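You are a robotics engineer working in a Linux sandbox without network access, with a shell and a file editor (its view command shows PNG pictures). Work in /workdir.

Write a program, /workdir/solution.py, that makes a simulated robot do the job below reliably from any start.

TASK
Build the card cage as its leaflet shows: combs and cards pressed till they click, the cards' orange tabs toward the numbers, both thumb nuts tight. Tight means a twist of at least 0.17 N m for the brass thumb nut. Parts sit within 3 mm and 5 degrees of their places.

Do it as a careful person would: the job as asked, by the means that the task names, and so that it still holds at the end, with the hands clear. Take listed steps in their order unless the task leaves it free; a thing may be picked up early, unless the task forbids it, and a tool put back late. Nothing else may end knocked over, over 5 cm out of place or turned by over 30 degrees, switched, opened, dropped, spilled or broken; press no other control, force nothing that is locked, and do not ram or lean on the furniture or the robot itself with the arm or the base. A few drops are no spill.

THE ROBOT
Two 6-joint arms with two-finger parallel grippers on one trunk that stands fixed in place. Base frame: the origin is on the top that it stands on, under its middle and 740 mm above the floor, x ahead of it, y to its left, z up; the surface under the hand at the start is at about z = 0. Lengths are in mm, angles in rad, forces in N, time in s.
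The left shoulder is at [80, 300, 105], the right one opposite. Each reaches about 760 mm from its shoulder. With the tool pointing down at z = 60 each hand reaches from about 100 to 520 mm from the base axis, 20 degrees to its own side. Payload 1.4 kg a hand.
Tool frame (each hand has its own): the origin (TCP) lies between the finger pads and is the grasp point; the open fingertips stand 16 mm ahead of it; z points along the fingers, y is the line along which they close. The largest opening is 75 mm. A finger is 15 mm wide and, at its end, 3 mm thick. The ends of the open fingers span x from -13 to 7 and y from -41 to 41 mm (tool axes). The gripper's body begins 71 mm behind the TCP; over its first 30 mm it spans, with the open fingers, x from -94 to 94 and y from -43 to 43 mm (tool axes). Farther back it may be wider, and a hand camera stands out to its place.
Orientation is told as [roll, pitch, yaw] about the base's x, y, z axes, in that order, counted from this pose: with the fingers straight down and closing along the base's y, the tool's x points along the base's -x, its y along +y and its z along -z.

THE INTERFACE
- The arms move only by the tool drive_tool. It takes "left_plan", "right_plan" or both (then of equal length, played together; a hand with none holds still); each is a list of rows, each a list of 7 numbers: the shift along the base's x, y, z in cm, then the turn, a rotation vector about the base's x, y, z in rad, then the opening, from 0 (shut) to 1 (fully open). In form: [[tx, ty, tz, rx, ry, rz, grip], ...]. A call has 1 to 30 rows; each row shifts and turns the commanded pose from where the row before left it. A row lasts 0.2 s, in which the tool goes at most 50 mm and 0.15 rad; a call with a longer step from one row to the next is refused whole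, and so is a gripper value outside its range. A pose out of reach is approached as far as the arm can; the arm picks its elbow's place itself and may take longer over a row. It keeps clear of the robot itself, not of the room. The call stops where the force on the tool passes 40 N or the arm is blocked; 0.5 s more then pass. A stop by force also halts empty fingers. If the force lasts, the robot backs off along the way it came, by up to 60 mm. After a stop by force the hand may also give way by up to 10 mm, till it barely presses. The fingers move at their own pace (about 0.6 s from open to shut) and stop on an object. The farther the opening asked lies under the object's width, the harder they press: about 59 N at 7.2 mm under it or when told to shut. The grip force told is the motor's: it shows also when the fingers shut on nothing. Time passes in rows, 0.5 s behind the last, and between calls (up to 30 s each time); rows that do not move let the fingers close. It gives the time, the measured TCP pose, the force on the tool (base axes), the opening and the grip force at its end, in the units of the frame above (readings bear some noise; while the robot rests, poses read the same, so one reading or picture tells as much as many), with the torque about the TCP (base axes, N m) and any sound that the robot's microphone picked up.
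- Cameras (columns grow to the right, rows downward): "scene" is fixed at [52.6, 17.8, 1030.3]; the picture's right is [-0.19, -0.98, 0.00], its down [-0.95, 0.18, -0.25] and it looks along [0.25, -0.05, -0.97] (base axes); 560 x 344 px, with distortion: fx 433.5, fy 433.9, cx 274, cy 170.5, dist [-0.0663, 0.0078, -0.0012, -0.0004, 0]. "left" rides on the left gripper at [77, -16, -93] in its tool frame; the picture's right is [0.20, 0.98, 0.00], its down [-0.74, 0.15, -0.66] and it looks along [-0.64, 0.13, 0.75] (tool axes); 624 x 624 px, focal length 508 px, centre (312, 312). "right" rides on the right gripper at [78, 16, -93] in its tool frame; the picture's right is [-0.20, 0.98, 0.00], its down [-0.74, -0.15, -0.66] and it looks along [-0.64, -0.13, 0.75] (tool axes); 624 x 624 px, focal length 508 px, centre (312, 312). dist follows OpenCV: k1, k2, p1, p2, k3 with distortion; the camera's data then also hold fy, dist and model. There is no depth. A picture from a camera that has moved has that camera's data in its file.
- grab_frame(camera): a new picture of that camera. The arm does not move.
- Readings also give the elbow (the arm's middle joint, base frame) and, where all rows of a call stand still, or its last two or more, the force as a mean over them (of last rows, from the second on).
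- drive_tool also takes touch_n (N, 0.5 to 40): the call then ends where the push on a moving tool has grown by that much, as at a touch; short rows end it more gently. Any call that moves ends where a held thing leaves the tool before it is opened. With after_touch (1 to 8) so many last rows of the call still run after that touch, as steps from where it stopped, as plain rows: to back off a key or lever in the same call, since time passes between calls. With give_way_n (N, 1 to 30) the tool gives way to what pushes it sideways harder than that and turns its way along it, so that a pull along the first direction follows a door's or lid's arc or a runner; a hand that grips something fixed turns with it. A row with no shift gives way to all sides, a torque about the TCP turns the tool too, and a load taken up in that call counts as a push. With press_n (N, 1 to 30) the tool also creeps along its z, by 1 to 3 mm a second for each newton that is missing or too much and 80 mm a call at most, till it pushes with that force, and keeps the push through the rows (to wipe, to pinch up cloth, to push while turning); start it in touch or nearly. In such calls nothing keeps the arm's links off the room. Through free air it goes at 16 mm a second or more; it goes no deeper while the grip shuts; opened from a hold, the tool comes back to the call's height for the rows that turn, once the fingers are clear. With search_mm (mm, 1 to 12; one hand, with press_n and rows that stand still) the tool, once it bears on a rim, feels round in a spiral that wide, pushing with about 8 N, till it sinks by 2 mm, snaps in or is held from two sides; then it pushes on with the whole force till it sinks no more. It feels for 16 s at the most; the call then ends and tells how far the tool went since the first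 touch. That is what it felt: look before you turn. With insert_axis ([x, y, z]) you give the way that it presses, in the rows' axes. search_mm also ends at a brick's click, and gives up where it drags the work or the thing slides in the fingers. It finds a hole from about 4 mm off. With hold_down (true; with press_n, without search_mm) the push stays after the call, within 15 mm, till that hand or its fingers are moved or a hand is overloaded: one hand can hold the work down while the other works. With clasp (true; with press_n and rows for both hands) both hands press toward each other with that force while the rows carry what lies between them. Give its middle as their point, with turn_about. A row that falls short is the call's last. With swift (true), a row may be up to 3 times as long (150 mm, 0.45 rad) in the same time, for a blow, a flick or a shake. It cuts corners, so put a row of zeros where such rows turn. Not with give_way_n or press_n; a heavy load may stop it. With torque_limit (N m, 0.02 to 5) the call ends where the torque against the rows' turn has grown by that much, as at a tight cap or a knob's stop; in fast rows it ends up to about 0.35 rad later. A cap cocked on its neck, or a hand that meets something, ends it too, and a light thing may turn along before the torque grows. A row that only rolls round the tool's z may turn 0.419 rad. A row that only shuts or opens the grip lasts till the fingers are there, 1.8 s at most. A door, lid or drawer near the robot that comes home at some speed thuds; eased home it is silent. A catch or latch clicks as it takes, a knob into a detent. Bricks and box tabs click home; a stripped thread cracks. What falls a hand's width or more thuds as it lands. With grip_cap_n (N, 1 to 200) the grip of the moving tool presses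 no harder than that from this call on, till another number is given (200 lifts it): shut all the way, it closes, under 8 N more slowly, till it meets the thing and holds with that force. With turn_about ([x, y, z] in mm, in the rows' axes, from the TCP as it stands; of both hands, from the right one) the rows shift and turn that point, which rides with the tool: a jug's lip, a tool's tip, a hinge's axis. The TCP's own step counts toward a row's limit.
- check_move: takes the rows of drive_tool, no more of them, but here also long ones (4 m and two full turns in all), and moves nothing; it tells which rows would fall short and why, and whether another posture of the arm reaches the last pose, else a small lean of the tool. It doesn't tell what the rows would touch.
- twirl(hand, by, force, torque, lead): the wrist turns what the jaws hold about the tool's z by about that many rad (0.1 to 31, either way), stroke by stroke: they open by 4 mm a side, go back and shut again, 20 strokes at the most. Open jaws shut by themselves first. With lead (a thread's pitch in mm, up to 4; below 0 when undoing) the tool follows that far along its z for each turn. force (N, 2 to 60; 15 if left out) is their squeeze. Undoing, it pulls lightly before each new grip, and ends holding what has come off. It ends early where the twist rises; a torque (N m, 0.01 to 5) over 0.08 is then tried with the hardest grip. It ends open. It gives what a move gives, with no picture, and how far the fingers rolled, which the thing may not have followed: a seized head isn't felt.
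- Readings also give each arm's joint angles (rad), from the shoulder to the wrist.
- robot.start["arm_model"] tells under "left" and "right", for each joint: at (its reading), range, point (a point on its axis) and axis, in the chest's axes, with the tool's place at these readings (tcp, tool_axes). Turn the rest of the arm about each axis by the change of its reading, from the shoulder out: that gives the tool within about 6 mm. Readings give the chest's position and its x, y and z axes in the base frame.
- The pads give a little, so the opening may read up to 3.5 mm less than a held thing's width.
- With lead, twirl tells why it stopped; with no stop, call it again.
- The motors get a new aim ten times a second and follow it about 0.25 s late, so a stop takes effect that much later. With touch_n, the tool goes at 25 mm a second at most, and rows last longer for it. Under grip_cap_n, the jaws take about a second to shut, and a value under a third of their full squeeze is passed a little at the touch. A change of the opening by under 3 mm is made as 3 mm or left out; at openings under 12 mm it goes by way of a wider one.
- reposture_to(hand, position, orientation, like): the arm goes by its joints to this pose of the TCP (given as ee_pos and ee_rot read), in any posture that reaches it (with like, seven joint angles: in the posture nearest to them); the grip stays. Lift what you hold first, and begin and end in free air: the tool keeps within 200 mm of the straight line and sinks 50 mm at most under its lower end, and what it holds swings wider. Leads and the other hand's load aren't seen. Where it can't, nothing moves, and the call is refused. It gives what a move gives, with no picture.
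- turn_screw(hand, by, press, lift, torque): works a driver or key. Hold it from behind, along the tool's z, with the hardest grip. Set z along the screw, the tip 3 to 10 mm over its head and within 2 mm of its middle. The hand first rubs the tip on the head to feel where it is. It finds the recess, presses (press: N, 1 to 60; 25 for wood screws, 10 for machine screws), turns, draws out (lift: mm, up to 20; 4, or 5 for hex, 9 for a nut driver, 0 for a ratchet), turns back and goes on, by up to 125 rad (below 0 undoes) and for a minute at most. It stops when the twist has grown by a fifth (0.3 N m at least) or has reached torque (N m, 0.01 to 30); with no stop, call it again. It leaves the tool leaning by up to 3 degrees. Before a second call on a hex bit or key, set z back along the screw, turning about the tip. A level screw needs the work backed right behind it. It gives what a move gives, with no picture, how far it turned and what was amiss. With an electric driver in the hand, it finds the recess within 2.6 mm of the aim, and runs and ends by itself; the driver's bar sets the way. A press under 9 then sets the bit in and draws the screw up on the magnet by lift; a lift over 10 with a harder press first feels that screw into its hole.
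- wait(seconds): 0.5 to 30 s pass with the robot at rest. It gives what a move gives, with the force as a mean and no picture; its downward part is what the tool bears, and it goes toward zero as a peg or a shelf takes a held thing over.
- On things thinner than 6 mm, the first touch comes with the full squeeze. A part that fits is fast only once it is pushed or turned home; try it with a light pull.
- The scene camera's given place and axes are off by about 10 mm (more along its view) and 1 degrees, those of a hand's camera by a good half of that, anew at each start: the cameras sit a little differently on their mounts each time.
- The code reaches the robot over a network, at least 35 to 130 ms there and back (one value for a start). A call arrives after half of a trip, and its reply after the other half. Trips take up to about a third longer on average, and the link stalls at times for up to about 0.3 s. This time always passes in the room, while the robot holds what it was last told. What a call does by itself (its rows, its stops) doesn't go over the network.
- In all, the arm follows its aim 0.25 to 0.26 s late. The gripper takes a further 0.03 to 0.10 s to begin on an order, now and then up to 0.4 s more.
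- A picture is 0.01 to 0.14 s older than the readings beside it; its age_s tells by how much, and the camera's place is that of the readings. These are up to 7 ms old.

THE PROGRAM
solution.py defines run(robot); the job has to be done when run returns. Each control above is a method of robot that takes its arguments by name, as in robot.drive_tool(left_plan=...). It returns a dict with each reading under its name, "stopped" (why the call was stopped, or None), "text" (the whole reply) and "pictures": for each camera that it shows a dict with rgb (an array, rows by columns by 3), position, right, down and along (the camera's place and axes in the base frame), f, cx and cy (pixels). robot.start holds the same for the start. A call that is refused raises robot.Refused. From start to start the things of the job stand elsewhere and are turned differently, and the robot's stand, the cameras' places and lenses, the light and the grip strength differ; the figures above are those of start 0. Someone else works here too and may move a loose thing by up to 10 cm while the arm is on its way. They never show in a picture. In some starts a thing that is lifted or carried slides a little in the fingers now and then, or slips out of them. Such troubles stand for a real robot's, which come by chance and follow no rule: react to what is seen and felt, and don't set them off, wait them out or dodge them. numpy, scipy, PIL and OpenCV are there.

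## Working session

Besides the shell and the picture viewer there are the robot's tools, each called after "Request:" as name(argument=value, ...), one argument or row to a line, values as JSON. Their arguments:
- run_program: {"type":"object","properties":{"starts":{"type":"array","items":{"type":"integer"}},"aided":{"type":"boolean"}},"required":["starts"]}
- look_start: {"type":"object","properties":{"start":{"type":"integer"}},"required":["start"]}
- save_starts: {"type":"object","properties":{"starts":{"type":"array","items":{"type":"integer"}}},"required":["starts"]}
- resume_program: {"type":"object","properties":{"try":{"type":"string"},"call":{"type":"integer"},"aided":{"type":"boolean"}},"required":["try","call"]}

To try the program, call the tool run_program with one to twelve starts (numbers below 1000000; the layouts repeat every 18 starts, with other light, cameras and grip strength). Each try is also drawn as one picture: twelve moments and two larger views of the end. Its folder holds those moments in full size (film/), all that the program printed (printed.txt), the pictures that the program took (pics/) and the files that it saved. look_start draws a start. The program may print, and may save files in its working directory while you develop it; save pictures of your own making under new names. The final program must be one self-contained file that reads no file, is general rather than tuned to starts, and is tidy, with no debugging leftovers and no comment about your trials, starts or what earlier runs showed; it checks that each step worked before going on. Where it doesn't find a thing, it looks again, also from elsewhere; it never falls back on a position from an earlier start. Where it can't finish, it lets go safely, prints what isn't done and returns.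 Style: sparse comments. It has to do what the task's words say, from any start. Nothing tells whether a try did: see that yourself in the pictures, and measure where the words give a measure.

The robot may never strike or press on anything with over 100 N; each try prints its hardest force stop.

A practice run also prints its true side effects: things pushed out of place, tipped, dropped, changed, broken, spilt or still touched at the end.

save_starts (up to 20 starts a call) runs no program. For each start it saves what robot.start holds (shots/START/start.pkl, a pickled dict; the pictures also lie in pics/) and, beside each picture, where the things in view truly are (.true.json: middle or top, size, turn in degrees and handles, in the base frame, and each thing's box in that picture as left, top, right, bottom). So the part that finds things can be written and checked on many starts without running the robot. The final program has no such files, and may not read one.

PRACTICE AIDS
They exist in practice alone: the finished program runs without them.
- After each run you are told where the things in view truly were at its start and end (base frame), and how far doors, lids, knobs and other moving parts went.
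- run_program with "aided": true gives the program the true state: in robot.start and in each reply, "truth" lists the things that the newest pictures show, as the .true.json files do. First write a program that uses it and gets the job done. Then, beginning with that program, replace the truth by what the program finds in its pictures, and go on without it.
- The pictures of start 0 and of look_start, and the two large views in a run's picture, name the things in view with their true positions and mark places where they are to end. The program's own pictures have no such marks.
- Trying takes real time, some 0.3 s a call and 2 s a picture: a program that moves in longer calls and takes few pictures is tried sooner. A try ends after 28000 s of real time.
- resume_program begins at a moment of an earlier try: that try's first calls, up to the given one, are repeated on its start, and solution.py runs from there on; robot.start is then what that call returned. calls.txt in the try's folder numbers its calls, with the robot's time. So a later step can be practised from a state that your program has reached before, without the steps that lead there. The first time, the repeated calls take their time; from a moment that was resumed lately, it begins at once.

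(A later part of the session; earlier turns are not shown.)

Request:
run_program(
  starts=[145,147,149,153,154,155,158,159],
  aided=true,
)

```text
start 145: the program ran to its end; ended at 2334 s after 1315 calls; force stops 0; side effects: none; picture: runs/056_start145/film.png
truly, at the start (base frame, mm): spacer pillar middle [303.0, -220.0, 38.0], turned -90.0 degrees; spacer pillar middle [303.0, -275.0, 38.0], turned -90.0 degrees; locking bar middle [188.0, -48.0, 8.0], turned -90.0 degrees; guide comb middle [322.0, -83.0, 6.0], turned 81.0 degrees; guide comb middle [241.0, -15.0, 18.0], turned -92.0 degrees; power card middle [418.0, -341.0, 37.0], turned -90.0 degrees; processor card middle [418.0, 129.0, 37.0], turned -90.0 degrees; memory card middle [418.0, 219.0, 37.0], turned -90.0 degrees; memory card middle [418.0, -251.0, 37.0], turned -90.0 degrees; sound card middle [418.0, 174.0, 37.0], turned -90.0 degrees; port card middle [418.0, -296.0, 37.0], turned -90.0 degrees; brass thumb nut middle [294.0, -333.0, 7.0], turned 126.0 degrees; brass thumb nut middle [204.0, -340.0, 7.0], turned 138.0 degrees; scrap tray middle [398.0, 365.0, 11.0], turned -90.0 degrees; steel thumb nut middle [374.0, 524.0, 76.0], turned -90.0 degrees; leaflet middle [619.0, -167.0, 133.0], turned -91.0 degrees
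truly, at the end (base frame, mm): spacer pillar middle [418.0, 65.0, 46.0], turned -98.0 degrees; spacer pillar middle [418.0, -184.0, 46.0], turned -50.0 degrees; locking bar middle [417.0, -60.0, 84.0], turned -90.0 degrees; guide comb middle [459.0, -60.0, 30.0], turned 90.0 degrees; guide comb middle [377.0, -60.0, 30.0], turned -90.0 degrees; power card middle [418.0, 23.0, 49.0], turned -90.0 degrees; memory card middle [418.0, -61.0, 49.0], turned -90.0 degrees; video card middle [418.0, -88.0, 49.0], turned -90.0 degrees; sound card middle [418.0, -117.0, 49.0], turned -90.0 degrees; port card middle [418.0, -145.0, 49.0], turned -90.0 degrees; brass thumb nut middle [418.0, 64.0, 95.0], turned -147.0 degrees; brass thumb nut middle [418.0, -184.0, 95.0], turned 94.0 degrees; scrap tray middle [399.0, 368.0, 11.0], turned -91.0 degrees; steel thumb nut middle [374.0, 524.0, 76.0], turned -90.0 degrees; cooling fan middle [374.0, 580.0, 62.0], turned -90.0 degrees; heat sink middle [374.0, 580.0, 47.0], turned -90.0 degrees
trying again: the yellow card is not home yet
trying again: stopped on the way: stopped in row 14 (left hand): the held thing left the tool; the commanded pose is now the measured one
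trying again: stopped on the way: stopped in row 4 (right hand): the held thing left the tool; the commanded pose is now the measured one
solution.py:2446: RuntimeWarning: invalid value encountered in arccos
  share, N = _refine(shape, M, *a, **k); say('    refine', name_of(shape), at(N, shape.middle).round(), 'tilt %.0f share %.2f' % (np.degrees(np.arccos(N[2, 2])), share)); return share, N
trying again: the nut is not where it was
trying again: stopped on the way: stopped in row 5 (right hand): the held thing left the tool; the commanded pose is now the measured one

start 147: the program ran to its end; ended at 1732 s after 930 calls; force stops 0; side effects: none; picture: runs/056_start147/film.png
truly, at the start (base frame, mm): spacer pillar middle [203.0, -220.0, 38.0], turned -90.0 degrees; spacer pillar middle [203.0, -275.0, 38.0], turned -90.0 degrees; locking bar middle [96.0, -16.0, 12.0], turned -79.0 degrees; guide comb middle [395.0, 163.0, 6.0], turned 93.0 degrees; guide comb middle [155.0, -57.0, 18.0], turned -90.0 degrees; power card middle [318.0, -341.0, 37.0], turned -90.0 degrees; processor card middle [318.0, 129.0, 37.0], turned -90.0 degrees; memory card middle [318.0, 219.0, 37.0], turned -90.0 degrees; memory card middle [318.0, -251.0, 37.0], turned -90.0 degrees; video card middle [188.0, 139.0, 37.0], turned -90.0 degrees; sound card middle [318.0, 174.0, 37.0], turned -90.0 degrees; port card middle [318.0, -296.0, 37.0], turned -90.0 degrees; brass thumb nut middle [411.0, -350.0, 7.0], turned -140.0 degrees; brass thumb nut middle [153.0, -396.0, 7.0], turned 12.0 degrees; scrap tray middle [298.0, 365.0, 11.0], turned -90.0 degrees; leaflet middle [527.0, -60.0, 133.0], turned -90.0 degrees
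truly, at the end (base frame, mm): spacer pillar middle [318.0, -184.0, 46.0], turned -72.0 degrees; spacer pillar middle [318.0, 64.0, 46.0], turned -15.0 degrees; locking bar middle [318.0, -60.0, 84.0], turned -90.0 degrees; guide comb middle [277.0, -60.0, 30.0], turned 90.0 degrees; guide comb middle [359.0, -60.0, 30.0], turned -90.0 degrees; power card middle [318.0, 23.0, 49.0], turned -90.0 degrees; processor card middle [318.0, -4.0, 49.0], turned -90.0 degrees; memory card middle [318.0, -33.0, 49.0], turned -90.0 degrees; memory card middle [318.0, -61.0, 49.0], turned -90.0 degrees; video card middle [318.0, -88.0, 49.0], turned -90.0 degrees; sound card middle [318.0, -117.0, 49.0], turned -90.0 degrees; port card middle [318.0, -145.0, 49.0], turned -90.0 degrees; brass thumb nut middle [318.0, -184.0, 95.0], turned -90.0 degrees; brass thumb nut middle [318.0, 64.0, 95.0], turned 170.0 degrees; scrap tray middle [298.0, 365.0, 11.0], turned -90.0 degrees; cooling fan middle [274.0, 580.0, 62.0], turned -90.0 degrees
trying again: the hand met something

start 149: the program ran to its end; ended at 2166 s after 1265 calls; force stops 0; side effects: none; picture: runs/056_start149/film.png
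truly, at the start (base frame, mm): spacer pillar middle [303.0, -270.0, 38.0], turned -90.0 degrees; spacer pillar middle [303.0, -325.0, 38.0], turned -90.0 degrees; locking bar middle [197.0, -133.0, 12.0], turned -99.0 degrees; guide comb middle [325.0, 223.0, 6.0], turned -175.0 degrees; guide comb middle [260.0, -116.0, 18.0], turned -86.0 degrees; power card middle [418.0, -391.0, 37.0], turned -90.0 degrees; processor card middle [418.0, 79.0, 37.0], turned -90.0 degrees; memory card middle [418.0, 169.0, 37.0], turned -90.0 degrees; memory card middle [418.0, -301.0, 37.0], turned -90.0 degrees; video card middle [288.0, 89.0, 37.0], turned -90.0 degrees; sound card middle [418.0, 124.0, 37.0], turned -90.0 degrees; port card middle [418.0, -346.0, 37.0], turned -90.0 degrees; brass thumb nut middle [296.0, 38.0, 7.0], turned -67.0 degrees; brass thumb nut middle [340.0, -409.0, 7.0], turned -46.0 degrees; scrap tray middle [398.0, 315.0, 11.0], turned -90.0 degrees; steel thumb nut middle [374.0, 474.0, 76.0], turned -90.0 degrees
truly, at the end (base frame, mm): spacer pillar middle [419.0, 14.0, 46.0], turned -56.0 degrees; spacer pillar middle [419.0, -234.0, 46.0], turned -49.0 degrees; locking bar middle [418.0, -110.0, 84.0], turned -90.0 degrees; guide comb middle [459.0, -110.0, 30.0], turned 90.0 degrees; guide comb middle [377.0, -110.0, 30.0], turned -90.0 degrees; power card middle [418.0, -27.0, 49.0], turned -90.0 degrees; processor card middle [418.0, -54.0, 49.0], turned -90.0 degrees; memory card middle [418.0, -83.0, 49.0], turned -90.0 degrees; memory card middle [418.0, -111.0, 49.0], turned -90.0 degrees; video card middle [418.0, -139.0, 49.0], turned -90.0 degrees; sound card middle [418.0, -167.0, 49.0], turned -90.0 degrees; port card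 middle [418.0, -195.0, 49.0], turned -90.0 degrees; brass thumb nut middle [418.0, 14.0, 95.0], turned -46.0 degrees; brass thumb nut middle [418.0, -234.0, 95.0], turned 22.0 degrees; scrap tray middle [398.0, 315.0, 11.0], turned -90.0 degrees; cooling fan middle [374.0, 530.0, 62.0], turned -90.0 degrees
trying again: the comb is not where it was
solution.py:2446: RuntimeWarning: invalid value encountered in arccos
  share, N = _refine(shape, M, *a, **k); say('    refine', name_of(shape), at(N, shape.middle).round(), 'tilt %.0f share %.2f' % (np.degrees(np.arccos(N[2, 2])), share)); return share, N
trying again: the green card is not home yet
trying again: stopped on the way: stopped in row 8 (right hand): the held thing left the tool; the commanded pose is now the measured one
trying again: the green card is not home yet
trying again: the yellow card is not home yet

start 153: the program ran to its end; ended at 1924 s after 1037 calls; force stops 0; side effects: none; picture: runs/056_start153/film.png
truly, at the start (base frame, mm): spacer pillar middle [303.0, -420.0, 38.0], turned -90.0 degrees; spacer pillar middle [303.0, -475.0, 38.0], turned -90.0 degrees; locking bar middle [182.0, -342.0, 4.0], turned -96.0 degrees; guide comb middle [344.0, -306.0, 18.0], turned -90.0 degrees; guide comb middle [284.0, -219.0, 6.0], turned 100.0 degrees; power card middle [418.0, -541.0, 37.0], turned -90.0 degrees; processor card middle [418.0, -71.0, 37.0], turned -90.0 degrees; memory card middle [418.0, 19.0, 37.0], turned -90.0 degrees; memory card middle [418.0, -451.0, 37.0], turned -90.0 degrees; video card middle [288.0, -61.0, 37.0], turned -90.0 degrees; sound card middle [418.0, -26.0, 37.0], turned -90.0 degrees; port card middle [418.0, -496.0, 37.0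], turned -90.0 degrees; brass thumb nut middle [208.0, -515.0, 7.0], turned 57.0 degrees; brass thumb nut middle [122.0, -431.0, 7.0], turned -50.0 degrees; steel thumb nut middle [374.0, 324.0, 76.0], turned -90.0 degrees; cooling fan middle [374.0, 380.0, 62.0], turned -90.0 degrees
truly, at the end (base frame, mm): spacer pillar middle [418.0, -136.0, 46.0], turned -49.0 degrees; spacer pillar middle [418.0, -384.0, 46.0], turned -45.0 degrees; locking bar middle [417.0, -260.0, 84.0], turned -90.0 degrees; guide comb middle [377.0, -260.0, 30.0], turned 90.0 degrees; guide comb middle [459.0, -260.0, 30.0], turned 90.0 degrees; power card middle [418.0, -177.0, 49.0], turned -90.0 degrees; processor card middle [418.0, -205.0, 49.0], turned -90.0 degrees; memory card middle [418.0, -261.0, 49.0], turned -90.0 degrees; memory card middle [418.0, -233.0, 49.0], turned -90.0 degrees; video card middle [418.0, -289.0, 49.0], turned -90.0 degrees; sound card middle [418.0, -317.0, 49.0], turned -90.0 degrees; port card middle [418.0, -345.0, 49.0], turned -90.0 degrees; brass thumb nut middle [418.0, -384.0, 95.0], turned 98.0 degrees; brass thumb nut middle [418.0, -136.0, 95.0], turned 34.0 degrees; steel thumb nut middle [374.0, 324.0, 76.0], turned -90.0 degrees; cooling fan middle [374.0, 380.0, 62.0], turned -90.0 degrees
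trying again: stopped on the way: stopped in row 10 (right hand): the held thing left the tool; the commanded pose is now the measured one

start 154: the program ran to its end; ended at 2040 s after 1098 calls; force stops 0; side effects: none; picture: runs/056_start154/film.png
truly, at the start (base frame, mm): spacer pillar middle [303.0, -320.0, 38.0], turned -90.0 degrees; spacer pillar middle [303.0, -375.0, 38.0], turned -90.0 degrees; locking bar middle [218.0, -152.0, 13.0], turned -90.0 degrees; guide comb middle [339.0, -167.0, 18.0], turned -94.0 degrees; guide comb middle [278.0, -155.0, 18.0], turned -101.0 degrees; power card middle [418.0, -441.0, 37.0], turned -90.0 degrees; processor card middle [418.0, 29.0, 37.0], turned -90.0 degrees; memory card middle [418.0, 119.0, 37.0], turned -90.0 degrees; memory card middle [418.0, -351.0, 37.0], turned -90.0 degrees; video card middle [288.0, 39.0, 37.0], turned -90.0 degrees; port card middle [418.0, -396.0, 37.0], turned -90.0 degrees; brass thumb nut middle [234.0, -360.0, 7.0], turned 48.0 degrees; brass thumb nut middle [121.0, -239.0, 7.0], turned -49.0 degrees; scrap tray middle [398.0, 265.0, 11.0], turned -90.0 degrees; open console middle [388.0, 480.0, 42.0], turned -90.0 degrees; leaflet middle [617.0, -231.0, 133.0], turned -95.0 degrees
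truly, at the end (base frame, mm): spacer pillar middle [418.0, -36.0, 46.0], turned -50.0 degrees; spacer pillar middle [418.0, -284.0, 46.0], turned -74.0 degrees; locking bar middle [418.0, -160.0, 84.0], turned -90.0 degrees; guide comb middle [459.0, -160.0, 30.0], turned -90.0 degrees; guide comb middle [377.0, -160.0, 30.0], turned -90.0 degrees; power card middle [418.0, -77.0, 49.0], turned -90.0 degrees; processor card middle [418.0, -105.0, 49.0], turned -90.0 degrees; memory card middle [418.0, -161.0, 49.0], turned -90.0 degrees; memory card middle [418.0, -133.0, 49.0], turned -90.0 degrees; video card middle [418.0, -189.0, 49.0], turned -90.0 degrees; sound card middle [418.0, -217.0, 49.0], turned -90.0 degrees; port card middle [418.0, -244.0, 49.0], turned -90.0 degrees; brass thumb nut middle [418.0, -284.0, 95.0], turned 68.0 degrees; brass thumb nut middle [418.0, -36.0, 95.0], turned 8.0 degrees; scrap tray middle [398.0, 265.0, 11.0], turned -90.0 degrees; open console middle [388.0, 480.0, 42.0], turned -90.0 degrees
trying again: the green card is not home yet
trying again: stopped on the way: stopped in row 8 (right hand): the held thing left the tool; the commanded pose is now the measured one
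trying again: the bar is not where it was

start 155: the program ran to its end; ended at 1057 s after 419 calls; force stops 0; side effects: none; picture: runs/056_start155/film.png
truly, at the start (base frame, mm): spacer pillar middle [303.0, -420.0, 38.0], turned -90.0 degrees; spacer pillar middle [303.0, -475.0, 38.0], turned -90.0 degrees; locking bar middle [235.0, -244.0, 10.0], turned -63.0 degrees; guide comb middle [501.0, -186.0, 6.0], turned 91.0 degrees; guide comb middle [162.0, -511.0, 6.0], turned 36.0 degrees; power card middle [418.0, -541.0, 37.0], turned -90.0 degrees; processor card middle [418.0, -71.0, 37.0], turned -90.0 degrees; memory card middle [418.0, 19.0, 37.0], turned -90.0 degrees; memory card middle [418.0, -451.0, 37.0], turned -90.0 degrees; video card middle [288.0, -61.0, 37.0], turned -90.0 degrees; sound card middle [418.0, -26.0, 37.0], turned -90.0 degrees; port card middle [418.0, -496.0, 37.0], turned -90.0 degrees; brass thumb nut middle [302.0, -540.0, 7.0], turned -19.0 degrees; brass thumb nut middle [347.0, -322.0, 7.0], turned -134.0 degrees; steel thumb nut middle [374.0, 324.0, 76.0], turned -90.0 degrees; cooling fan middle [374.0, 380.0, 62.0], turned -90.0 degrees
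truly, at the end (base frame, mm): spacer pillar middle [303.0, -420.0, 38.0], turned -90.0 degrees; spacer pillar middle [303.0, -475.0, 38.0], turned -90.0 degrees; locking bar middle [235.0, -244.0, 10.0], turned -63.0 degrees; guide comb middle [220.0, 28.0, 6.0], turned 179.0 degrees; guide comb middle [162.0, -511.0, 6.0], turned 36.0 degrees; power card middle [418.0, -541.0, 37.0], turned -90.0 degrees; processor card middle [418.0, -71.0, 37.0], turned -90.0 degrees; memory card middle [418.0, 19.0, 37.0], turned -90.0 degrees; memory card middle [418.0, -451.0, 37.0], turned -90.0 degrees; video card middle [288.0, -61.0, 37.0], turned -90.0 degrees; sound card middle [418.0, -26.0, 37.0], turned -90.0 degrees; port card middle [418.0, -496.0, 37.0], turned -90.0 degrees; brass thumb nut middle [302.0, -540.0, 7.0], turned -19.0 degrees; brass thumb nut middle [347.0, -322.0, 7.0], turned -134.0 degrees; steel thumb nut middle [374.0, 324.0, 76.0], turned -90.0 degrees; cooling fan middle [374.0, 380.0, 62.0], turned -90.0 degrees
trying again: the other hand does not see the comb
trying again: the other hand missed the comb
trying again: the other hand missed the comb
trying again: the other hand missed the comb
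trying again: the other hand missed the comb
trying again: the other hand missed the comb
trying again: the other hand missed the comb
trying again: the other hand missed the comb
trying again: the other hand missed the comb
Stopped: the other hand missed the comb. Not done: comb, comb, red card, black card, green card, green card, blue card, yellow card, white card, pillar, pillar, bar, nut, nut.

start 158: the program ran to its end; ended at 1795 s after 1004 calls; force stops 0; side effects: none; picture: runs/056_start158/film.png
truly, at the start (base frame, mm): spacer pillar middle [303.0, -420.0, 38.0], turned -90.0 degrees; spacer pillar middle [303.0, -475.0, 38.0], turned -90.0 degrees; locking bar middle [176.0, -267.0, 9.0], turned -109.0 degrees; guide comb middle [311.0, -238.0, 18.0], turned -82.0 degrees; guide comb middle [138.0, -497.0, 6.0], turned 145.0 degrees; power card middle [418.0, -541.0, 37.0], turned -90.0 degrees; processor card middle [418.0, -71.0, 37.0], turned -90.0 degrees; memory card middle [418.0, 19.0, 37.0], turned -90.0 degrees; memory card middle [418.0, -451.0, 37.0], turned -90.0 degrees; video card middle [288.0, -61.0, 37.0], turned -90.0 degrees; sound card middle [418.0, -26.0, 37.0], turned -90.0 degrees; port card middle [418.0, -496.0, 37.0], turned -90.0 degrees; brass thumb nut middle [503.0, -273.0, 7.0], turned -92.0 degrees; brass thumb nut middle [493.0, -330.0, 7.0], turned -81.0 degrees; steel thumb nut middle [374.0, 324.0, 76.0], turned -90.0 degrees; cooling fan middle [374.0, 380.0, 62.0], turned -90.0 degrees
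truly, at the end (base frame, mm): spacer pillar middle [418.0, -136.0, 46.0], turned -65.0 degrees; spacer pillar middle [417.0, -384.0, 46.0], turned -62.0 degrees; locking bar middle [418.0, -260.0, 84.0], turned -90.0 degrees; guide comb middle [377.0, -260.0, 30.0], turned -90.0 degrees; guide comb middle [459.0, -260.0, 30.0], turned -90.0 degrees; power card middle [418.0, -177.0, 49.0], turned -90.0 degrees; processor card middle [418.0, -205.0, 49.0], turned -90.0 degrees; memory card middle [418.0, -261.0, 49.0], turned -90.0 degrees; memory card middle [418.0, -233.0, 49.0], turned -90.0 degrees; video card middle [418.0, -289.0, 49.0], turned -90.0 degrees; sound card middle [418.0, -317.0, 49.0], turned -90.0 degrees; port card middle [418.0, -345.0, 49.0], turned -90.0 degrees; brass thumb nut middle [418.0, -136.0, 95.0], turned -9.0 degrees; brass thumb nut middle [418.0, -384.0, 95.0], turned -28.0 degrees; cooling fan middle [374.0, 380.0, 62.0], turned -90.0 degrees; heat sink middle [374.0, 380.0, 47.0], turned -90.0 degrees

start 159: the program ran to its end; ended at 1838 s after 1102 calls; force stops 0; side effects: none; picture: runs/056_start159/film.png
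truly, at the start (base frame, mm): spacer pillar middle [303.0, -220.0, 38.0], turned -90.0 degrees; spacer pillar middle [303.0, -275.0, 38.0], turned -90.0 degrees; locking bar middle [237.0, -51.0, 10.0], turned -88.0 degrees; guide comb middle [500.0, -124.0, 6.0], turned -90.0 degrees; guide comb middle [127.0, 12.0, 6.0], turned 94.0 degrees; power card middle [418.0, -341.0, 37.0], turned -90.0 degrees; processor card middle [418.0, 129.0, 37.0], turned -90.0 degrees; memory card middle [418.0, 219.0, 37.0], turned -90.0 degrees; memory card middle [418.0, -251.0, 37.0], turned -90.0 degrees; video card middle [288.0, 139.0, 37.0], turned -90.0 degrees; sound card middle [418.0, 174.0, 37.0], turned -90.0 degrees; port card middle [418.0, -296.0, 37.0], turned -90.0 degrees; brass thumb nut middle [508.0, -384.0, 7.0], turned 60.0 degrees; brass thumb nut middle [341.0, -81.0, 7.0], turned 151.0 degrees; scrap tray middle [398.0, 365.0, 11.0], turned -90.0 degrees; steel thumb nut middle [374.0, 524.0, 76.0], turned -90.0 degrees
truly, at the end (base frame, mm): spacer pillar middle [418.0, 64.0, 46.0], turned -32.0 degrees; spacer pillar middle [418.0, -184.0, 46.0], turned -46.0 degrees; locking bar middle [417.0, -60.0, 84.0], turned -90.0 degrees; guide comb middle [459.0, -60.0, 30.0], turned -90.0 degrees; guide comb middle [377.0, -60.0, 30.0], turned 90.0 degrees; power card middle [418.0, 23.0, 49.0], turned -90.0 degrees; processor card middle [418.0, -4.0, 49.0], turned -90.0 degrees; memory card middle [418.0, -33.0, 49.0], turned -90.0 degrees; memory card middle [418.0, -61.0, 49.0], turned -90.0 degrees; video card middle [418.0, -89.0, 49.0], turned -90.0 degrees; sound card middle [418.0, -117.0, 49.0], turned -90.0 degrees; port card middle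 [418.0, -145.0, 49.0], turned -90.0 degrees; brass thumb nut middle [418.0, 64.0, 95.0], turned -23.0 degrees; brass thumb nut middle [418.0, -184.0, 95.0], turned -157.0 degrees; scrap tray middle [398.0, 365.0, 11.0], turned -90.0 degrees; cooling fan middle [374.0, 580.0, 62.0], turned -90.0 degrees
trying again: the comb is not home yet
trying again: the yellow card is not home yet
```

```bash
cd /workdir; F='^    refine\|drive_tool \[.head pan, tilt: \[[-0-9., ]*\].\]'; awk '/CHECKPOINT -1/,0' runs/056_start155/dev.txt | grep -v "$F" | cut -c1-190 | head -120
```

```text
CHECKPOINT -1 call 119 time 291.3
real time 507 cpu 106
> fit [119] t=291 real=553 comb [ 506. -166.    6.] 
> take [119] t=291 real=561 comb [ 506. -166.    6.] r 2.7 G[-12  84  18] z[1. 0. 0.] sp14 skew -0.01
> reach_for [120] t=326 real=577 comb [ 506. -166.    6.] r 2.7 G[-12  84  18] z[1. 0. 0.] sp14 skew -0.01
  pic 49 [123] right comb 212/263 [-0.  -0.9 -0.6  0.1  0.1  0.1] cage 
  pic 50 [128] right comb 197/225 [-0.   0.3  0.1 -0.   0.1  0.1] cage 
< reach_for widths [75.0, 34.2] [ 505.8 -166.5    5.1]
      truth guide comb [502.0, -185.0, 6.0] 91.0 90
  pic 51 [134] right comb 119/144 [-0.2  1.3  0.3 -0.   0.4 -0.1] cage 
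< take widths [75.0, 34.2] [ 505.7 -166.3   40.7]
      truth guide comb [501.0, -186.0, 41.0] 91.0 90
> hand_over [134] t=343 real=594 comb [ 506. -166.   41.]  l 0.0 G[13 39 18] z[-1.   0.2  0. ] sp20
  pic 52 [137] right comb 117/144 [ 0.1 -0.2 -0.1  0.2 -0.1 -0.1]  
> reach_for [137] t=367 real=625 comb [261. -77. 292.] l 0.0 G[13 39 18] z[-1.   0.2  0. ] sp20
  pic 53 [140] left comb None  
  pic 54 [143] left comb None cage 
< reach_for TROUBLE the other hand does not see the comb
< reach_for widths [55.0, 34.2] [260.4 -77.1 291.7]
      truth guide comb [255.0, -91.0, 291.0] -22.0 166
< hand_over TROUBLE the other hand does not see the comb
< hand_over widths [55.0, 34.2] [260.4 -77.1 291.7]
      truth guide comb [255.0, -91.0, 291.0] -22.0 166
< fit TROUBLE the other hand does not see the comb
> recover [143] t=377 real=638
PRINT trying again: the other hand does not see the comb
> fit [145] t=381 real=641 comb [260. -77. 292.] 
> examine [145] t=381 real=641 comb [260. -77. 292.]
  HUNT comb views 55 58 patch 177.0 -183.0 442.0 82.0 -> 0.55 [309. -79. 273.] tilt 91 truth {} cpu 18
  pic 59 [156] right comb 113/144 [ 0.3  0.4 -0.1 -0.1  0.   0.1] cage 
> hand_over [156] t=405 real=717 comb [310. -50. 277.]  l 0.0 G[13 39 18] z[-1.   0.2  0. ] sp20
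  pic 60 [159] right comb 103/144 [ 0.1 -0.3 -0.   0.1  0.  -0. ]  
> reach_for [159] t=434 real=732 comb [261. -79. 289.] l 0.0 G[13 39 18] z[-1.   0.2  0. ] sp20
  pic 61 [162] left comb 108/125 [ -4.6 -26.6  -2.8  -0.3   0.   -0.4]  
  pic 62 [168] left comb None cage 
< reach_for widths [0.0, 34.0] [260.  -82.  287.8]
      truth guide comb [254.0, -92.0, 287.0] -22.0 165
< hand_over TROUBLE the other hand missed the comb
< hand_over widths [0.0, 34.0] [260.  -82.  287.8]
      truth guide comb [254.0, -92.0, 287.0] -22.0 165
< fit TROUBLE the other hand missed the comb
> recover [174] t=456 real=757
PRINT trying again: the other hand missed the comb
> fit [177] t=460 real=761 comb [260. -82. 288.] 
> examine [177] t=460 real=761 comb [260. -82. 288.]
  HUNT comb views 63 66 patch 177.0 -183.0 443.0 83.0 -> 0.43 [ 285. -180.  207.] tilt 105 truth {} cpu 13
  pic 67 [188] right comb 111/140 [ 0.5  0.5 -0.1  0.1 -0.1  0.2] cage 
> hand_over [188] t=485 real=828 comb [311. -49. 277.]  l 0.0 G[13 39 18] z[-1.   0.2  0. ] sp20
  pic 68 [191] right comb 110/140 [ 0.1 -0.4 -0.   0.1 -0.  -0. ]  
> reach_for [191] t=508 real=842 comb [260. -79. 288.] l 0.0 G[13 39 18] z[-1.   0.2  0. ] sp20
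  pic 69 [194] left comb None cage 
  pic 70 [200] left comb None cage 
< reach_for widths [0.0, 34.0] [260.5 -78.9 287.6]
      truth guide comb [254.0, -92.0, 287.0] -22.0 165
< hand_over TROUBLE the other hand missed the comb
< hand_over widths [0.0, 34.0] [260.5 -78.9 287.6]
      truth guide comb [254.0, -92.0, 287.0] -22.0 165
< fit TROUBLE the other hand missed the comb
> recover [205] t=528 real=866
PRINT trying again: the other hand missed the comb
> fit [208] t=532 real=869 comb [260. -79. 288.] 
> examine [208] t=532 real=869 comb [260. -79. 288.]
  HUNT comb views 71 74 patch 177.0 -182.0 442.0 83.0 -> 0.45 [356. -59. 313.] tilt 79 truth {} cpu 16
  pic 75 [219] right comb 112/140 [ 0.4  0.4 -0.1  0.1  0.1  0.2] cage 
> hand_over [219] t=556 real=933 comb [310. -49. 280.]  l 0.0 G[13 39 18] z[-1.   0.2  0. ] sp20
  pic 76 [222] right comb 106/139 [ 0.2 -0.3  0.   0.1  0.  -0. ]  
> reach_for [222] t=582 real=945 comb [261. -79. 287.] l 0.0 G[13 39 18] z[-1.   0.2  0. ] sp20
  pic 77 [225] left comb 130/144 [-4.7  0.8  0.   0.2 -0.3  0. ] cage 
  pic 78 [231] left comb None cage 
< reach_for widths [0.0, 34.0] [258.9 -78.9 287.2]
      truth guide comb [255.0, -92.0, 287.0] -22.0 166
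< hand_over TROUBLE the other hand missed the comb
< hand_over widths [0.0, 34.0] [258.9 -78.9 287.2]
      truth guide comb [255.0, -92.0, 287.0] -22.0 166
< fit TROUBLE the other hand missed the comb
> recover [237] t=604 real=966
PRINT trying again: the other hand missed the comb
> fit [240] t=608 real=969 comb [259. -79. 287.] 
> examine [240] t=608 real=969 comb [259. -79. 287.]
  HUNT comb views 79 82 patch 176.0 -181.0 442.0 84.0 -> 0.54 [311. -76. 277.] tilt 91 truth {} cpu 16
  pic 83 [251] right comb 115/139 [ 0.2  0.3 -0.2  0.1  0.1  0.2] cage 
> hand_over [251] t=632 real=1037 comb [309. -48. 277.]  l 0.0 G[13 39 18] z[-1.   0.2  0. ] sp20
  pic 84 [254] right comb 114/139 [ 0.2 -0.3  0.   0.1  0.  -0. ]  
> reach_for [254] t=658 real=1046 comb [260. -79. 290.] l 0.0 G[13 39 18] z[-1.   0.2  0. ] sp20
  pic 85 [257] left comb None cage 
  pic 86 [259] left comb None cage 
< reach_for widths [0.0, 34.0] [260.  -78.8 289.4]
      truth guide comb [255.0, -92.0, 289.0] -22.0 166
< hand_over TROUBLE the other hand missed the comb
< hand_over widths [0.0, 34.0] [260.  -78.8 289.4]
      truth guide comb [255.0, -92.0, 289.0] -22.0 166
< fit TROUBLE the other hand missed the comb
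> recover [262] t=672 real=1059
PRINT trying again: the other hand missed the comb
> fit [265] t=676 real=1062 comb [260. -79. 289.] 
> examine [265] t=676 real=1062 comb [260. -79. 289.]
  HUNT comb views 87 90 patch 178.0 -182.0 443.0 83.0 -> 0.42 [ 276. -191.  196.] tilt 80 truth {} cpu 13
  pic 91 [276] right comb 113/140 [ 0.2  0.3 -0.2  0.   0.1  0.2] cage 
> hand_over [276] t=700 real=1119 comb [311. -49. 275.]  l 0.0 G[13 39 18] z[-1.   0.2  0. ] sp20
  pic 92 [279] right comb 111/139 [ 0.1 -0.3  0.   0.1  0.   0. ]  
> reach_for [279] t=724 real=1128 comb [261. -78. 289.] l 0.0 G[13 39 18] z[-1.   0.2  0. ] sp20
  pic 93 [282] left comb None cage 
  pic 94 [285] left comb None cage 
< reach_for widths [0.0, 34.0] [261.  -78.8 288.4]
      truth guide comb [255.0, -91.0, 288.0] -22.0 165
< hand_over TROUBLE the other hand missed the comb
< hand_over widths [0.0, 34.0] [261.  -78.8 288.4]
      truth guide comb [255.0, -91.0, 288.0] -22.0 165
< fit TROUBLE the other hand missed the comb
> recover [288] t=739 real=1145
PRINT trying again: the other hand missed the comb
> fit [291] t=743 real=1148 comb [261. -79. 288.] 
> examine [291] t=743 real=1148 comb [261. -79. 288.]
  HUNT comb views 95 98 patch 176.0 -181.0 441.0 84.0 -> 0.41 [ 274. -189.  200.] tilt 100 truth {} cpu 13
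  pic 99 [302] right comb 114/141 [ 0.2  0.3 -0.2  0.   0.1  0.2] cage 
> hand_over [302] t=768 real=1206 comb [309. -48. 279.]  l 0.0 G[13 39 18] z[-1.   0.2  0. ] sp20
  pic 100 [305] right comb 121/140 [ 0.1 -0.3  0.   0.2  0.  -0. ]  
> reach_for [305] t=791 real=1216 comb [263. -78. 288.] l 0.0 G[13 39 18] z[-1.   0.2  0. ] sp20
  pic 101 [308] left comb 128/145 [-3.8  0.9  0.2  0.2 -0.2  0. ] cage 
  pic 102 [314] left comb None cage 
```

```bash
cd /workdir && cat lib/k_plan.py
```

```text
# ---------------------------------------------------------------- planning holds

# An arm with its tool's pose G in a part's frame. The fingers open by `spare` beyond the part's width, and come
# in at G @ askew where they cannot come in squarely.
Hold = collections.namedtuple('Hold', 'cost arm G width spare askew', defaults=[np.eye(4)])
Way = collections.namedtuple('Way', 'cost first meeting last')
APPROACH, LIFT, HAND_OVER = 45, 40, 3.
EDGEWISE = 50  # a wider grip holds a card by its edges
SLANT = .55  # a grip that leans more cocks what it presses
FINGERTIP = np.array([.5, 0, 16])
PAD = box(np.linspace(-5, 6, 6), [0], np.arange(18.5, 4, -1))


def back(tool, by):
    return moved(tool, -by * tool[:3, 2])


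def lean(tool):
    return np.arccos(np.clip(-tool[2, 2], -1, 1))


def ease(arm, poses, least=.03):
    """The cost and the postures of some tool poses; None if one is out of reach."""
    qs = []
    for M in poses:
        qs.append(arm.solve(M))
        if leeway(qs[-1]) < least:
            return None
    return .03 / (min(map(leeway, qs)) + .02) + .1 * qs[0][5] ** 2 + .3 * qs[0][4] ** 2, qs


def tightness(room):
    return 4 / max(room, .1) ** 1.2


def room_for(arm, part, qs, width):
    return arm.clearance(qs, width, ignore=[part], other=(PARK[arm.other.side], 75))[:, 0].min()


def best_hold(arm, part, M, grasp, rise, spares, askew=np.eye(4)):
    """The best way for an arm to hold a part at M by a grasp, under any of the part's likenesses; or None."""
    options, best = [], None
    for like in part.kind.likes:
        tool = M @ like @ grasp.G @ askew
        if tool[2, 2] < -.3 and (way := ease(arm, [tool, moved(tool, rise * UP), back(tool, APPROACH)])):
            unlike = [norm(gap(tool, missed) / (60, 60, 60, 1, 1, 1)) for by, missed in part.misses if by is arm]
            options.append((way[0] + 1.5 * ramp(np.array(unlike), 1.2, .3).sum(), way[1], like @ grasp.G))
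    for cost, qs, G in sorted(options, key=first):
        for spare in spares:
            if best and best.cost <= cost + tightness(spare / 2 + 1):
                break
            balls = carried(M @ G @ askew, hand_balls(grasp.width + spare))
            if (balls[:, 2] - balls[:, 3]).min() > .2 and room_for(arm, part, qs[:1], grasp.width + spare) > 1:
                room = room_for(arm, part, [*qs, (qs[0] + qs[2]) / 2], grasp.width + spare)
                room = min(room, *(room_for(arm, part, qs[:1], grasp.width + k * spare) + 2 for k in (0, .5)))
                berth = arm.berth(qs[0], grasp.width + spare, (PARK[arm.other.side], 75))
                total = cost + tightness(min(room, spare / 2 + 1)) + 1.5 * ramp(berth, 36, 8)
                if room > 1 and (not best or total < best.cost):
                    best = Hold(total, arm, G, grasp.width, spare, askew)
    return best and best._replace(cost=best.cost + grasp.cost)


def stand_of(cell, part):
    return next((thing for thing in cell.things if thing.name == 'stand' and norm(gap(thing.M, part.M)[:3]) < 10), None)


def rise(cell, part):
    """How far a part has to be lifted to be free."""
    x, y, z = np.abs(at(inv(cell.cage.M), part.M[:3, 3]))
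    pinned = part.kind is PILLARS and x < 5 and abs(y - STUD_Y) < 5
    return max(LIFT, (STUD_TOP + 12 - z) * pinned)


def bite(shape, G, width):
    """How far both pads reach over the faces that they are to hold."""
    reaches = []
    for side in (Y, -Y):
        touch, foul = (shape.contains(at(G, PAD + side * (width / 2 + beyond))) for beyond in (-.6, 1.5))
        if foul.any() or not touch.any() or abs(PAD[touch, 0].mean() - FINGERTIP[0]) > 3:
            return -np.inf
        reaches.append(FINGERTIP[2] - PAD[touch, 2].min())
    return min(reaches)


def improvised(part, count):
    """Grasps varied at random, each with a skew; the soundest first."""
    bases, options = [*part.kind.grasps, *part.kind.makeshifts], []
    for k in RNG.integers(len(bases), size=count):
        cost, G, width = bases[k]
        slide, depth, pitch, skew = RNG.normal(0, (14, 9, .4, .4)) * RNG.random(4) ** (1, 1, .5, .7)
        G = G @ T(p=[slide, 0, -abs(depth)]) @ pivot(Ry(pitch), FINGERTIP)
        askew = pivot(Rx(skew), np.array([0, -np.sign(skew) * width / 2, 13]))
        if abs(skew) < .7 and any((part.M @ like @ G @ askew)[2, 2] < -.3 for like in part.kind.likes):
            reach = bite(part.shape, G, width) + 6 * (width > EDGEWISE)
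            cost += 1.5 * pitch ** 2 + 5 * skew ** 2 + 6 * ramp(reach, 10, 3) ** 2
            cost += RNG.random() * (.2 + len(part.misses))
            if width > EDGEWISE:
                G, askew = G @ askew, np.eye(4)
            if reach > 4:
                options.append((Grasp(cost, G, width), askew))
    return sorted(options, key=lambda option: option[0].cost)


def ways_to_take(cell, part, effort=1):
    """Holds by which a part can be picked up, the best first; where no usual one is good, it improvises."""
    def holds(grasp, askew=np.eye(4)):
        spares = [spare for spare in (24, 14, 11, 8) if 25 * abs(askew[2, 1]) + 5 < spare < 75 - grasp.width]
        return filter(None, (best_hold(arm, part, part.M, grasp, height, spares, askew) for arm in cell.arms))

    options, height, loose = list(part.kind.grasps), rise(cell, part), not stand_of(cell, part)
    if loose:
        options += part.kind.makeshifts
        tips = box([0], (-30, 30), [16])
        options += [grasp for grasp in part.kind.skims if at(part.M @ grasp.G, tips)[:, 2].max() < 8]
    ways = [hold for grasp in options for hold in holds(grasp)]
    if loose and min(map(first, ways), default=np.inf) > 2.5 - .5 * len(part.misses):
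        for grasp, askew in improvised(part, effort * 12000 // len(part.kind.likes)):
            if len(ways) < 20 or grasp.cost < sorted(map(first, ways))[10]:
                ways += holds(grasp, askew)
    return sorted(ways, key=first)[:60]


def paths_out(cell, part):
    """Paths, as shifts, along which a fallen part can slide to roomy places; the most promising first."""
    steps = np.arange(-32, 33) * 8.
    shifts = box(steps, steps, [0])
    points = at(part.M, np.vstack([part.shape.balls[::3, :3], part.shape.skin[0][::3]]))
    loose = [thing for thing in cell.things if thing.kind is NUTS and not thing.done]
    boxes = cell.boxes([part, *loose])
    nuts = [(nut.M @ M, half) for nut in loose if nut is not part for M, half in NUT.bulk]

    def rooms(points, boxes):
        return np.array([box_distances(np.c_[point + shifts, np.full(len(shifts), 3)], boxes) for point in points])

    def rubs(boxes):
        room = rooms(points + 4 * UP, boxes)
        return np.maximum(np.minimum(room[:, [len(shifts) // 2]], 0) - room - .5, 0).max(0)

    room = rooms(np.minimum(points, [np.inf, np.inf, 4]), boxes + nuts).min(0)
    toll = 1 + 6 * rubs(boxes) + (.4 * rubs(nuts) if nuts else 0) + ramp(room, 15, 0)
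    toll += sum(40 * ramp(norm((part.centre + shifts - snag)[:, :2]), 16, 8) for snag in part.snags)
    toll *= RNG.uniform(.8, 1.2, len(toll))
    links = cKDTree(shifts).sparse_distance_matrix(cKDTree(shifts), 12).tocsr().multiply(toll)
    costs, before = dijkstra(links, indices=len(shifts) // 2, return_predecessors=True)
    costs += 600 * ramp(room, 4, -4) - 5 * np.minimum(room, 30) + 1e4 * (norm(shifts) < 20)
    costs += 600 * ramp(rooms([part.centre * (1, 1, 0) + 130 * UP], boxes)[0], 70, 30)
    reach = norm(np.abs(part.centre + shifts)[:, :2] - (80, 300))
    costs += 5 * np.maximum(np.abs(reach - 310) - 90, 0)
    for _ in range(50):
        path = [costs.argmin()]
        costs[norm(shifts - shifts[path[0]]) < 20] = np.inf
        for _ in range(100):
            path += [before[path[-1]]] * int(before[path[-1]] >= 0)
        yield shifts[path[::-1]]


def way_to_drag(cell, part):
    """An arm and the tool poses through which its shut fingers, pressed on a part, draw it into the open; or None."""
    def promise(path):
        M, flat = part.M, min((rest @ like for rest in part.kind.lies for like in part.kind.likes),
                              key=lambda N: -N[2, :3] @ part.M[2, :3])
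        flat = T(Rz(gap(M, flat)[5])) @ flat
        part.M = moved(flat, (part.centre + path[-1] - at(flat, part.shape.middle)) * (1, 1, 0))
        cost, part.M = min(map(first, ways_to_take(cell, part, 0)), default=9), M
        return cost < 3

    paths, starts, options = list(paths_out(cell, part)), [], []
    path = next(filter(promise, paths), paths[0])
    for point in at(part.M, RNG.permutation(part.shape.skin[0])[:20]):
        spot = point + (part.centre - point) * min(1, .1 + 12 / norm(part.centre - point)) + 200 * UP
        drop, covered = (cast(things, spot, -UP[None])[0][0] for things in ([(part.shape, part.M)], cell.scenery(part)))
        for arm in cell.arms * 70 * int(drop < covered):
            turn, tilt, roll = RNG.uniform((-PI, 0, -PI), (PI, .95, PI))
            tool = T(Rz(turn) @ DOWN @ Ry(tilt) @ Rz(roll), spot - (drop - 3) * UP) @ T(p=-FINGERTIP)
            if (way := ease(arm, [tool, moved(tool, LIFT * UP)])) and (room := room_for(arm, part, way[1], 0)) > 1:
                lever = norm((spot - part.centre)[:2])
                cost = way[0] + lean(tool) + tightness(room) + .02 * lever / (1 + len(part.snags))
                starts.append((cost + .3 * len(part.snags) * RNG.random(), arm, tool))
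    for cost, arm, tool in sorted(starts, key=first)[:80]:
        def free(M):
            way = ease(arm, [M, moved(M, LIFT * UP)])
            return way and room_for(arm, part, way[1], 0) > 1

        tools = list(itertools.takewhile(free, (moved(tool, shift) for shift in path)))
        options += [(cost - 8 * len(tools) / len(path), arm, tools)] * (len(tools) > 2)
        if len(tools) == len(path):
            break
    return min(options, key=first)[1:] if options else None


@functools.cache
def meeting_poses(side):
    places = RNG.uniform((170, -150, 150), (340, 150, 320), (8000, 3))
    poses = map(T, Rotation.random(8000, RNG).as_matrix(), places)
    return [(slack, M) for M in poses if (slack := leeway(ik(side, M))) > .12]


def meeting(part, giver, taker):
    """A posture of the giver in which the other arm can take a part over, and that arm's hold; or None."""
    def hand(hold, G, away):
        return carried(back(G, away), hand_balls(hold.width + 20))

    def apart(G, stages):
        return min(ball_distance(hand(giver, giver.G, a), hand(taker, G, b)) for a, b in stages)

    options = [(apart(G, [(0, 0)]), G) for G in (like @ taker.G for like in part.kind.likes)]
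    for room, G in sorted(options, key=first, reverse=True)[:2]:
        if room < 7 or apart(G, [(0, 20), (0, APPROACH), (20, 0), (APPROACH, 0)]) < 7:
            continue
        step = inv(giver.G) @ G
        ranked = []
        for slack, M in meeting_poses(giver.arm.side):
            if (theirs := leeway(ik(taker.arm.side, M @ step))) > .1:
                upward, fall = (M @ step @ taker.arm.mount)[2, 2], (M[0, 3] + M[2, 3]) / 1500
                ranked.append((min(slack, theirs) - .15 * upward - fall + .3 * len(part.misses) * RNG.random(), M))
        for _, M in sorted(ranked, key=first, reverse=True)[:20]:
            mine, theirs = (ease(hold.arm, [N, back(N, APPROACH)], .1) for hold, N in ((giver, M), (taker, M @ step)))
            if not mine or not theirs:
                continue
            a, b = mine[1][0], theirs[1][0]
            alone = giver.arm.clearance(mine[1], giver.width, (part.shape, giver.G), [part], (PARK[taker.arm.side], 75))
            rooms = [taker.arm.clearance(theirs[1], taker.width + 20, None, [part], (a, giver.width), 60).min(),
                     giver.arm.clearance(mine[1], giver.width + 20, None, [part], (b, taker.width), 60).min()]
            if alone.min() > 20 and min(rooms) > 6:
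                return a, taker._replace(G=G, spare=20)
    return None


def first_holds(cell, part):
    arm = cell.holder(part)
    return [arm.hold._replace(cost=0, G=arm.G)] if arm else ways_to_take(cell, part)


def plan(cell, part, starts, goal):
    """The cheapest way of a part from one of some holds to a pose, with at most two hand-overs; or None."""
    def ending(arm, grasp):
        hold = best_hold(arm, part, goal, grasp, part.kind.stages[0][0] + 10, (12, 7))
        slanting = hold and part.kind.clicks and lean(goal @ hold.G) > SLANT
        return hold._replace(cost=hold.cost + .5 + 6 * part.started) if slanting else hold

    def met(a, b):
        key = a.arm, id(a.G), id(b.G)
        if key not in known:
            known[key] = meeting(part, a, b)
        return known[key]

    known = {}
    ways = [(a.cost + b.cost, [a, b]) for a in starts if (b := ending(a.arm, Grasp(0, a.G, a.width)))]
    if starts and min(map(first, ways), default=np.inf) > HAND_OVER + starts[0].cost:
        ends = sorted(filter(None, (ending(arm, grasp) for arm in cell.arms for grasp in part.kind.grasps)), key=first)
        ways += [(a.cost + HAND_OVER + b.cost, [a, b, b]) for a in starts for b in ends if a.arm is not b.arm]
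        for arm in cell.arms:
            ways += [(a.cost + 2 * HAND_OVER + grasp.cost + b.cost, [a, Hold(0, arm.other, *grasp[1:], 20), b, b])
                     for a in [a for a in starts if a.arm is arm][:12] for grasp in part.kind.grasps
                     for b in [b for b in ends if b.arm is arm][:12]]
    for cost, holds in sorted(ways, key=first):
        if all(met(a, b) for a, b in zip(holds[:-2], holds[1:])):
            return Way(cost, holds[0], met(*holds[:2]) if len(holds) > 2 else None, holds[-1])
    return None


def free_places(cell, part, rests):
    """Poses for a part that rests on the bare table in one of some ways, the roomiest and handiest first."""
    boxes = cell.boxes([part])
    poses = [T(Rz(turn), spot) @ rest for spot in box(np.arange(160, 350, 20), np.arange(-300, 200, 20), [0])
             for rest in rests for turn in ([0] if part.kind is NUTS else turns(4))]
    rooms = [box_distances(carried(M, part.shape.balls[::3]), boxes).min() for M in poses]
    ranked = [(.1 * norm(M[:2, 3] - (270, -100)) - min(room, 45), M) for M, room in zip(poses, rooms) if room > 12]
    return [M for _, M in sorted(ranked, key=first)[:60]]


def hemmed_in(cell, part):
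    """Whether a part would be hard to pick up beside the built cage."""
    things = cell.things
    cell.things = [thing for thing in things if thing.kind in (None, TRAYS, RESTS, NUTS)]
    cell.things += [Thing(name, shape, cell.cage.M @ seat) for name, shape, kind, seat in STEPS if kind is not NUTS]
    cost = min(map(first, ways_to_take(cell, part)), default=np.inf)
    cell.things = things
    return cost


def turning_holds(cell, nut):
    """The holds, all round a nut on its stud, through which one arm can best turn it clockwise."""
    options = []
    for arm, grasp in itertools.product(cell.arms, NUTS.grasps):
        holds = []
        for turn in -turns(48):
            G = T(Rz(turn)) @ grasp.G
            way = ease(arm, [nut.M @ G, moved(nut.M @ G, 8 * UP), back(nut.M @ G, 25)], .07)
            free = way and room_for(arm, nut, way[1][:1], grasp.width + 12) > 2
            holds.append(Hold(way[0] + grasp.cost, arm, G, grasp.width, 12) if free else None)
        for k, n in itertools.product(range(48), (4, 6, 8, 11, 14, 17)):
            run = (holds + holds)[k:k + n]
            if all(run) and ease(arm, [back(nut.M @ run[0].G, APPROACH)]):
                options.append((np.mean([hold.cost for hold in run]) + 10 / n, run))
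    if not options:
        raise Trouble('no arm can turn it')
    return min(options, key=first)[1]
```

```bash
cd /workdir && rm -f tmp/a.png; timeout 200 python3 dev/pv.py 056_start155 4 420 49 51 52 53 54 55 56 57 58 61 77 78; grep -n "refine" runs/056_start155/dev.txt | sed -n '/COMB/p' | sed -n 20,60p | cut -c1-100
```

```text
212 263; 119 145; 119 144; 1 142; 9 169; 68 144; 1 171; 35 248; 16 224; 121 137; 131 145; 4 164; 98:    refine COMB [ 508. -198.    6.] tilt 90 share 0.44
99:    refine COMB [ 507. -190.    6.] tilt 90 share 0.31
100:    refine COMB [ 503. -122.    6.] tilt 90 share 0.31
101:    refine COMB [502. -94.   6.] tilt 90 share 0.30
102:    refine COMB [ 505. -149.    6.] tilt 90 share 0.27
103:    refine COMB [501. -80.   6.] tilt 90 share 0.25
104:    refine COMB [ 502. -108.    6.] tilt 90 share 0.30
143:    refine COMB [320. -56. 303.] tilt 95 share 0.29
144:    refine COMB [346. -66. 302.] tilt 63 share 0.41
145:    refine COMB [349. -84. 295.] tilt 50 share 0.27
146:    refine COMB [295. -91. 258.] tilt 91 share 0.50
147:    refine COMB [300. -36. 301.] tilt 93 share 0.18
148:    refine COMB [341. -68. 297.] tilt 86 share 0.40
149:    refine COMB [302. -60. 297.] tilt 94 share 0.28
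150:    refine COMB [352. -61. 308.] tilt 73 share 0.51
151:    refine COMB [ 302. -109.  251.] tilt 79 share 0.45
152:    refine COMB [ 380. -111.  277.] tilt 114 share 0.18
153:    refine COMB [295. -91. 258.] tilt 90 share 0.17
154:    refine COMB [295. -91. 258.] tilt 90 share 0.09
155:    refine COMB [301. -91. 263.] tilt 90 share 0.46
156:    refine COMB [295. -91. 258.] tilt 143 share 0.36
157:    refine COMB [291. -91. 256.] tilt 91 share 0.52
158:    refine COMB [309. -79. 273.] tilt 91 share 0.59
162:    refine COMB [261. -79. 289.] tilt 165 share 0.76
163:    refine COMB [262. -81. 288.] tilt 165 share 0.76
164:    refine COMB [272. -94. 283.] tilt 164 share 0.55
165:    refine COMB [ 274. -104.  281.] tilt 165 share 0.27
166:    refine COMB [272. -61. 291.] tilt 165 share 0.26
167:    refine COMB [255. -98. 285.] tilt 165 share 0.37
168:    refine COMB [287. -46. 293.] tilt 165 share 0.25
169:    refine COMB [ 253. -118.  280.] tilt 165 share 0.27
184:    refine COMB [369.  70. 330.] tilt 69 share 0.16
185:    refine COMB [362.  64. 331.] tilt 100 share 0.20
186:    refine COMB [ 314. -192.  229.] tilt 91 share 0.27
187:    refine COMB [ 276. -177.  205.] tilt 78 share 0.43
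188:    refine COMB [ 329. -184.  226.] tilt 71 share 0.37
189:    refine COMB [350. -73. 297.] tilt 74 share 0.40
190:    refine COMB [ 317. -146.  243.] tilt 82 share 0.31
191:    refine COMB [ 339. -182.  234.] tilt 66 share 0.33
192:    refine COMB [ 270. -177.  204.] tilt 98 share 0.39
193:    refine COMB [316. -53. 298.] tilt 96 share 0.32
```

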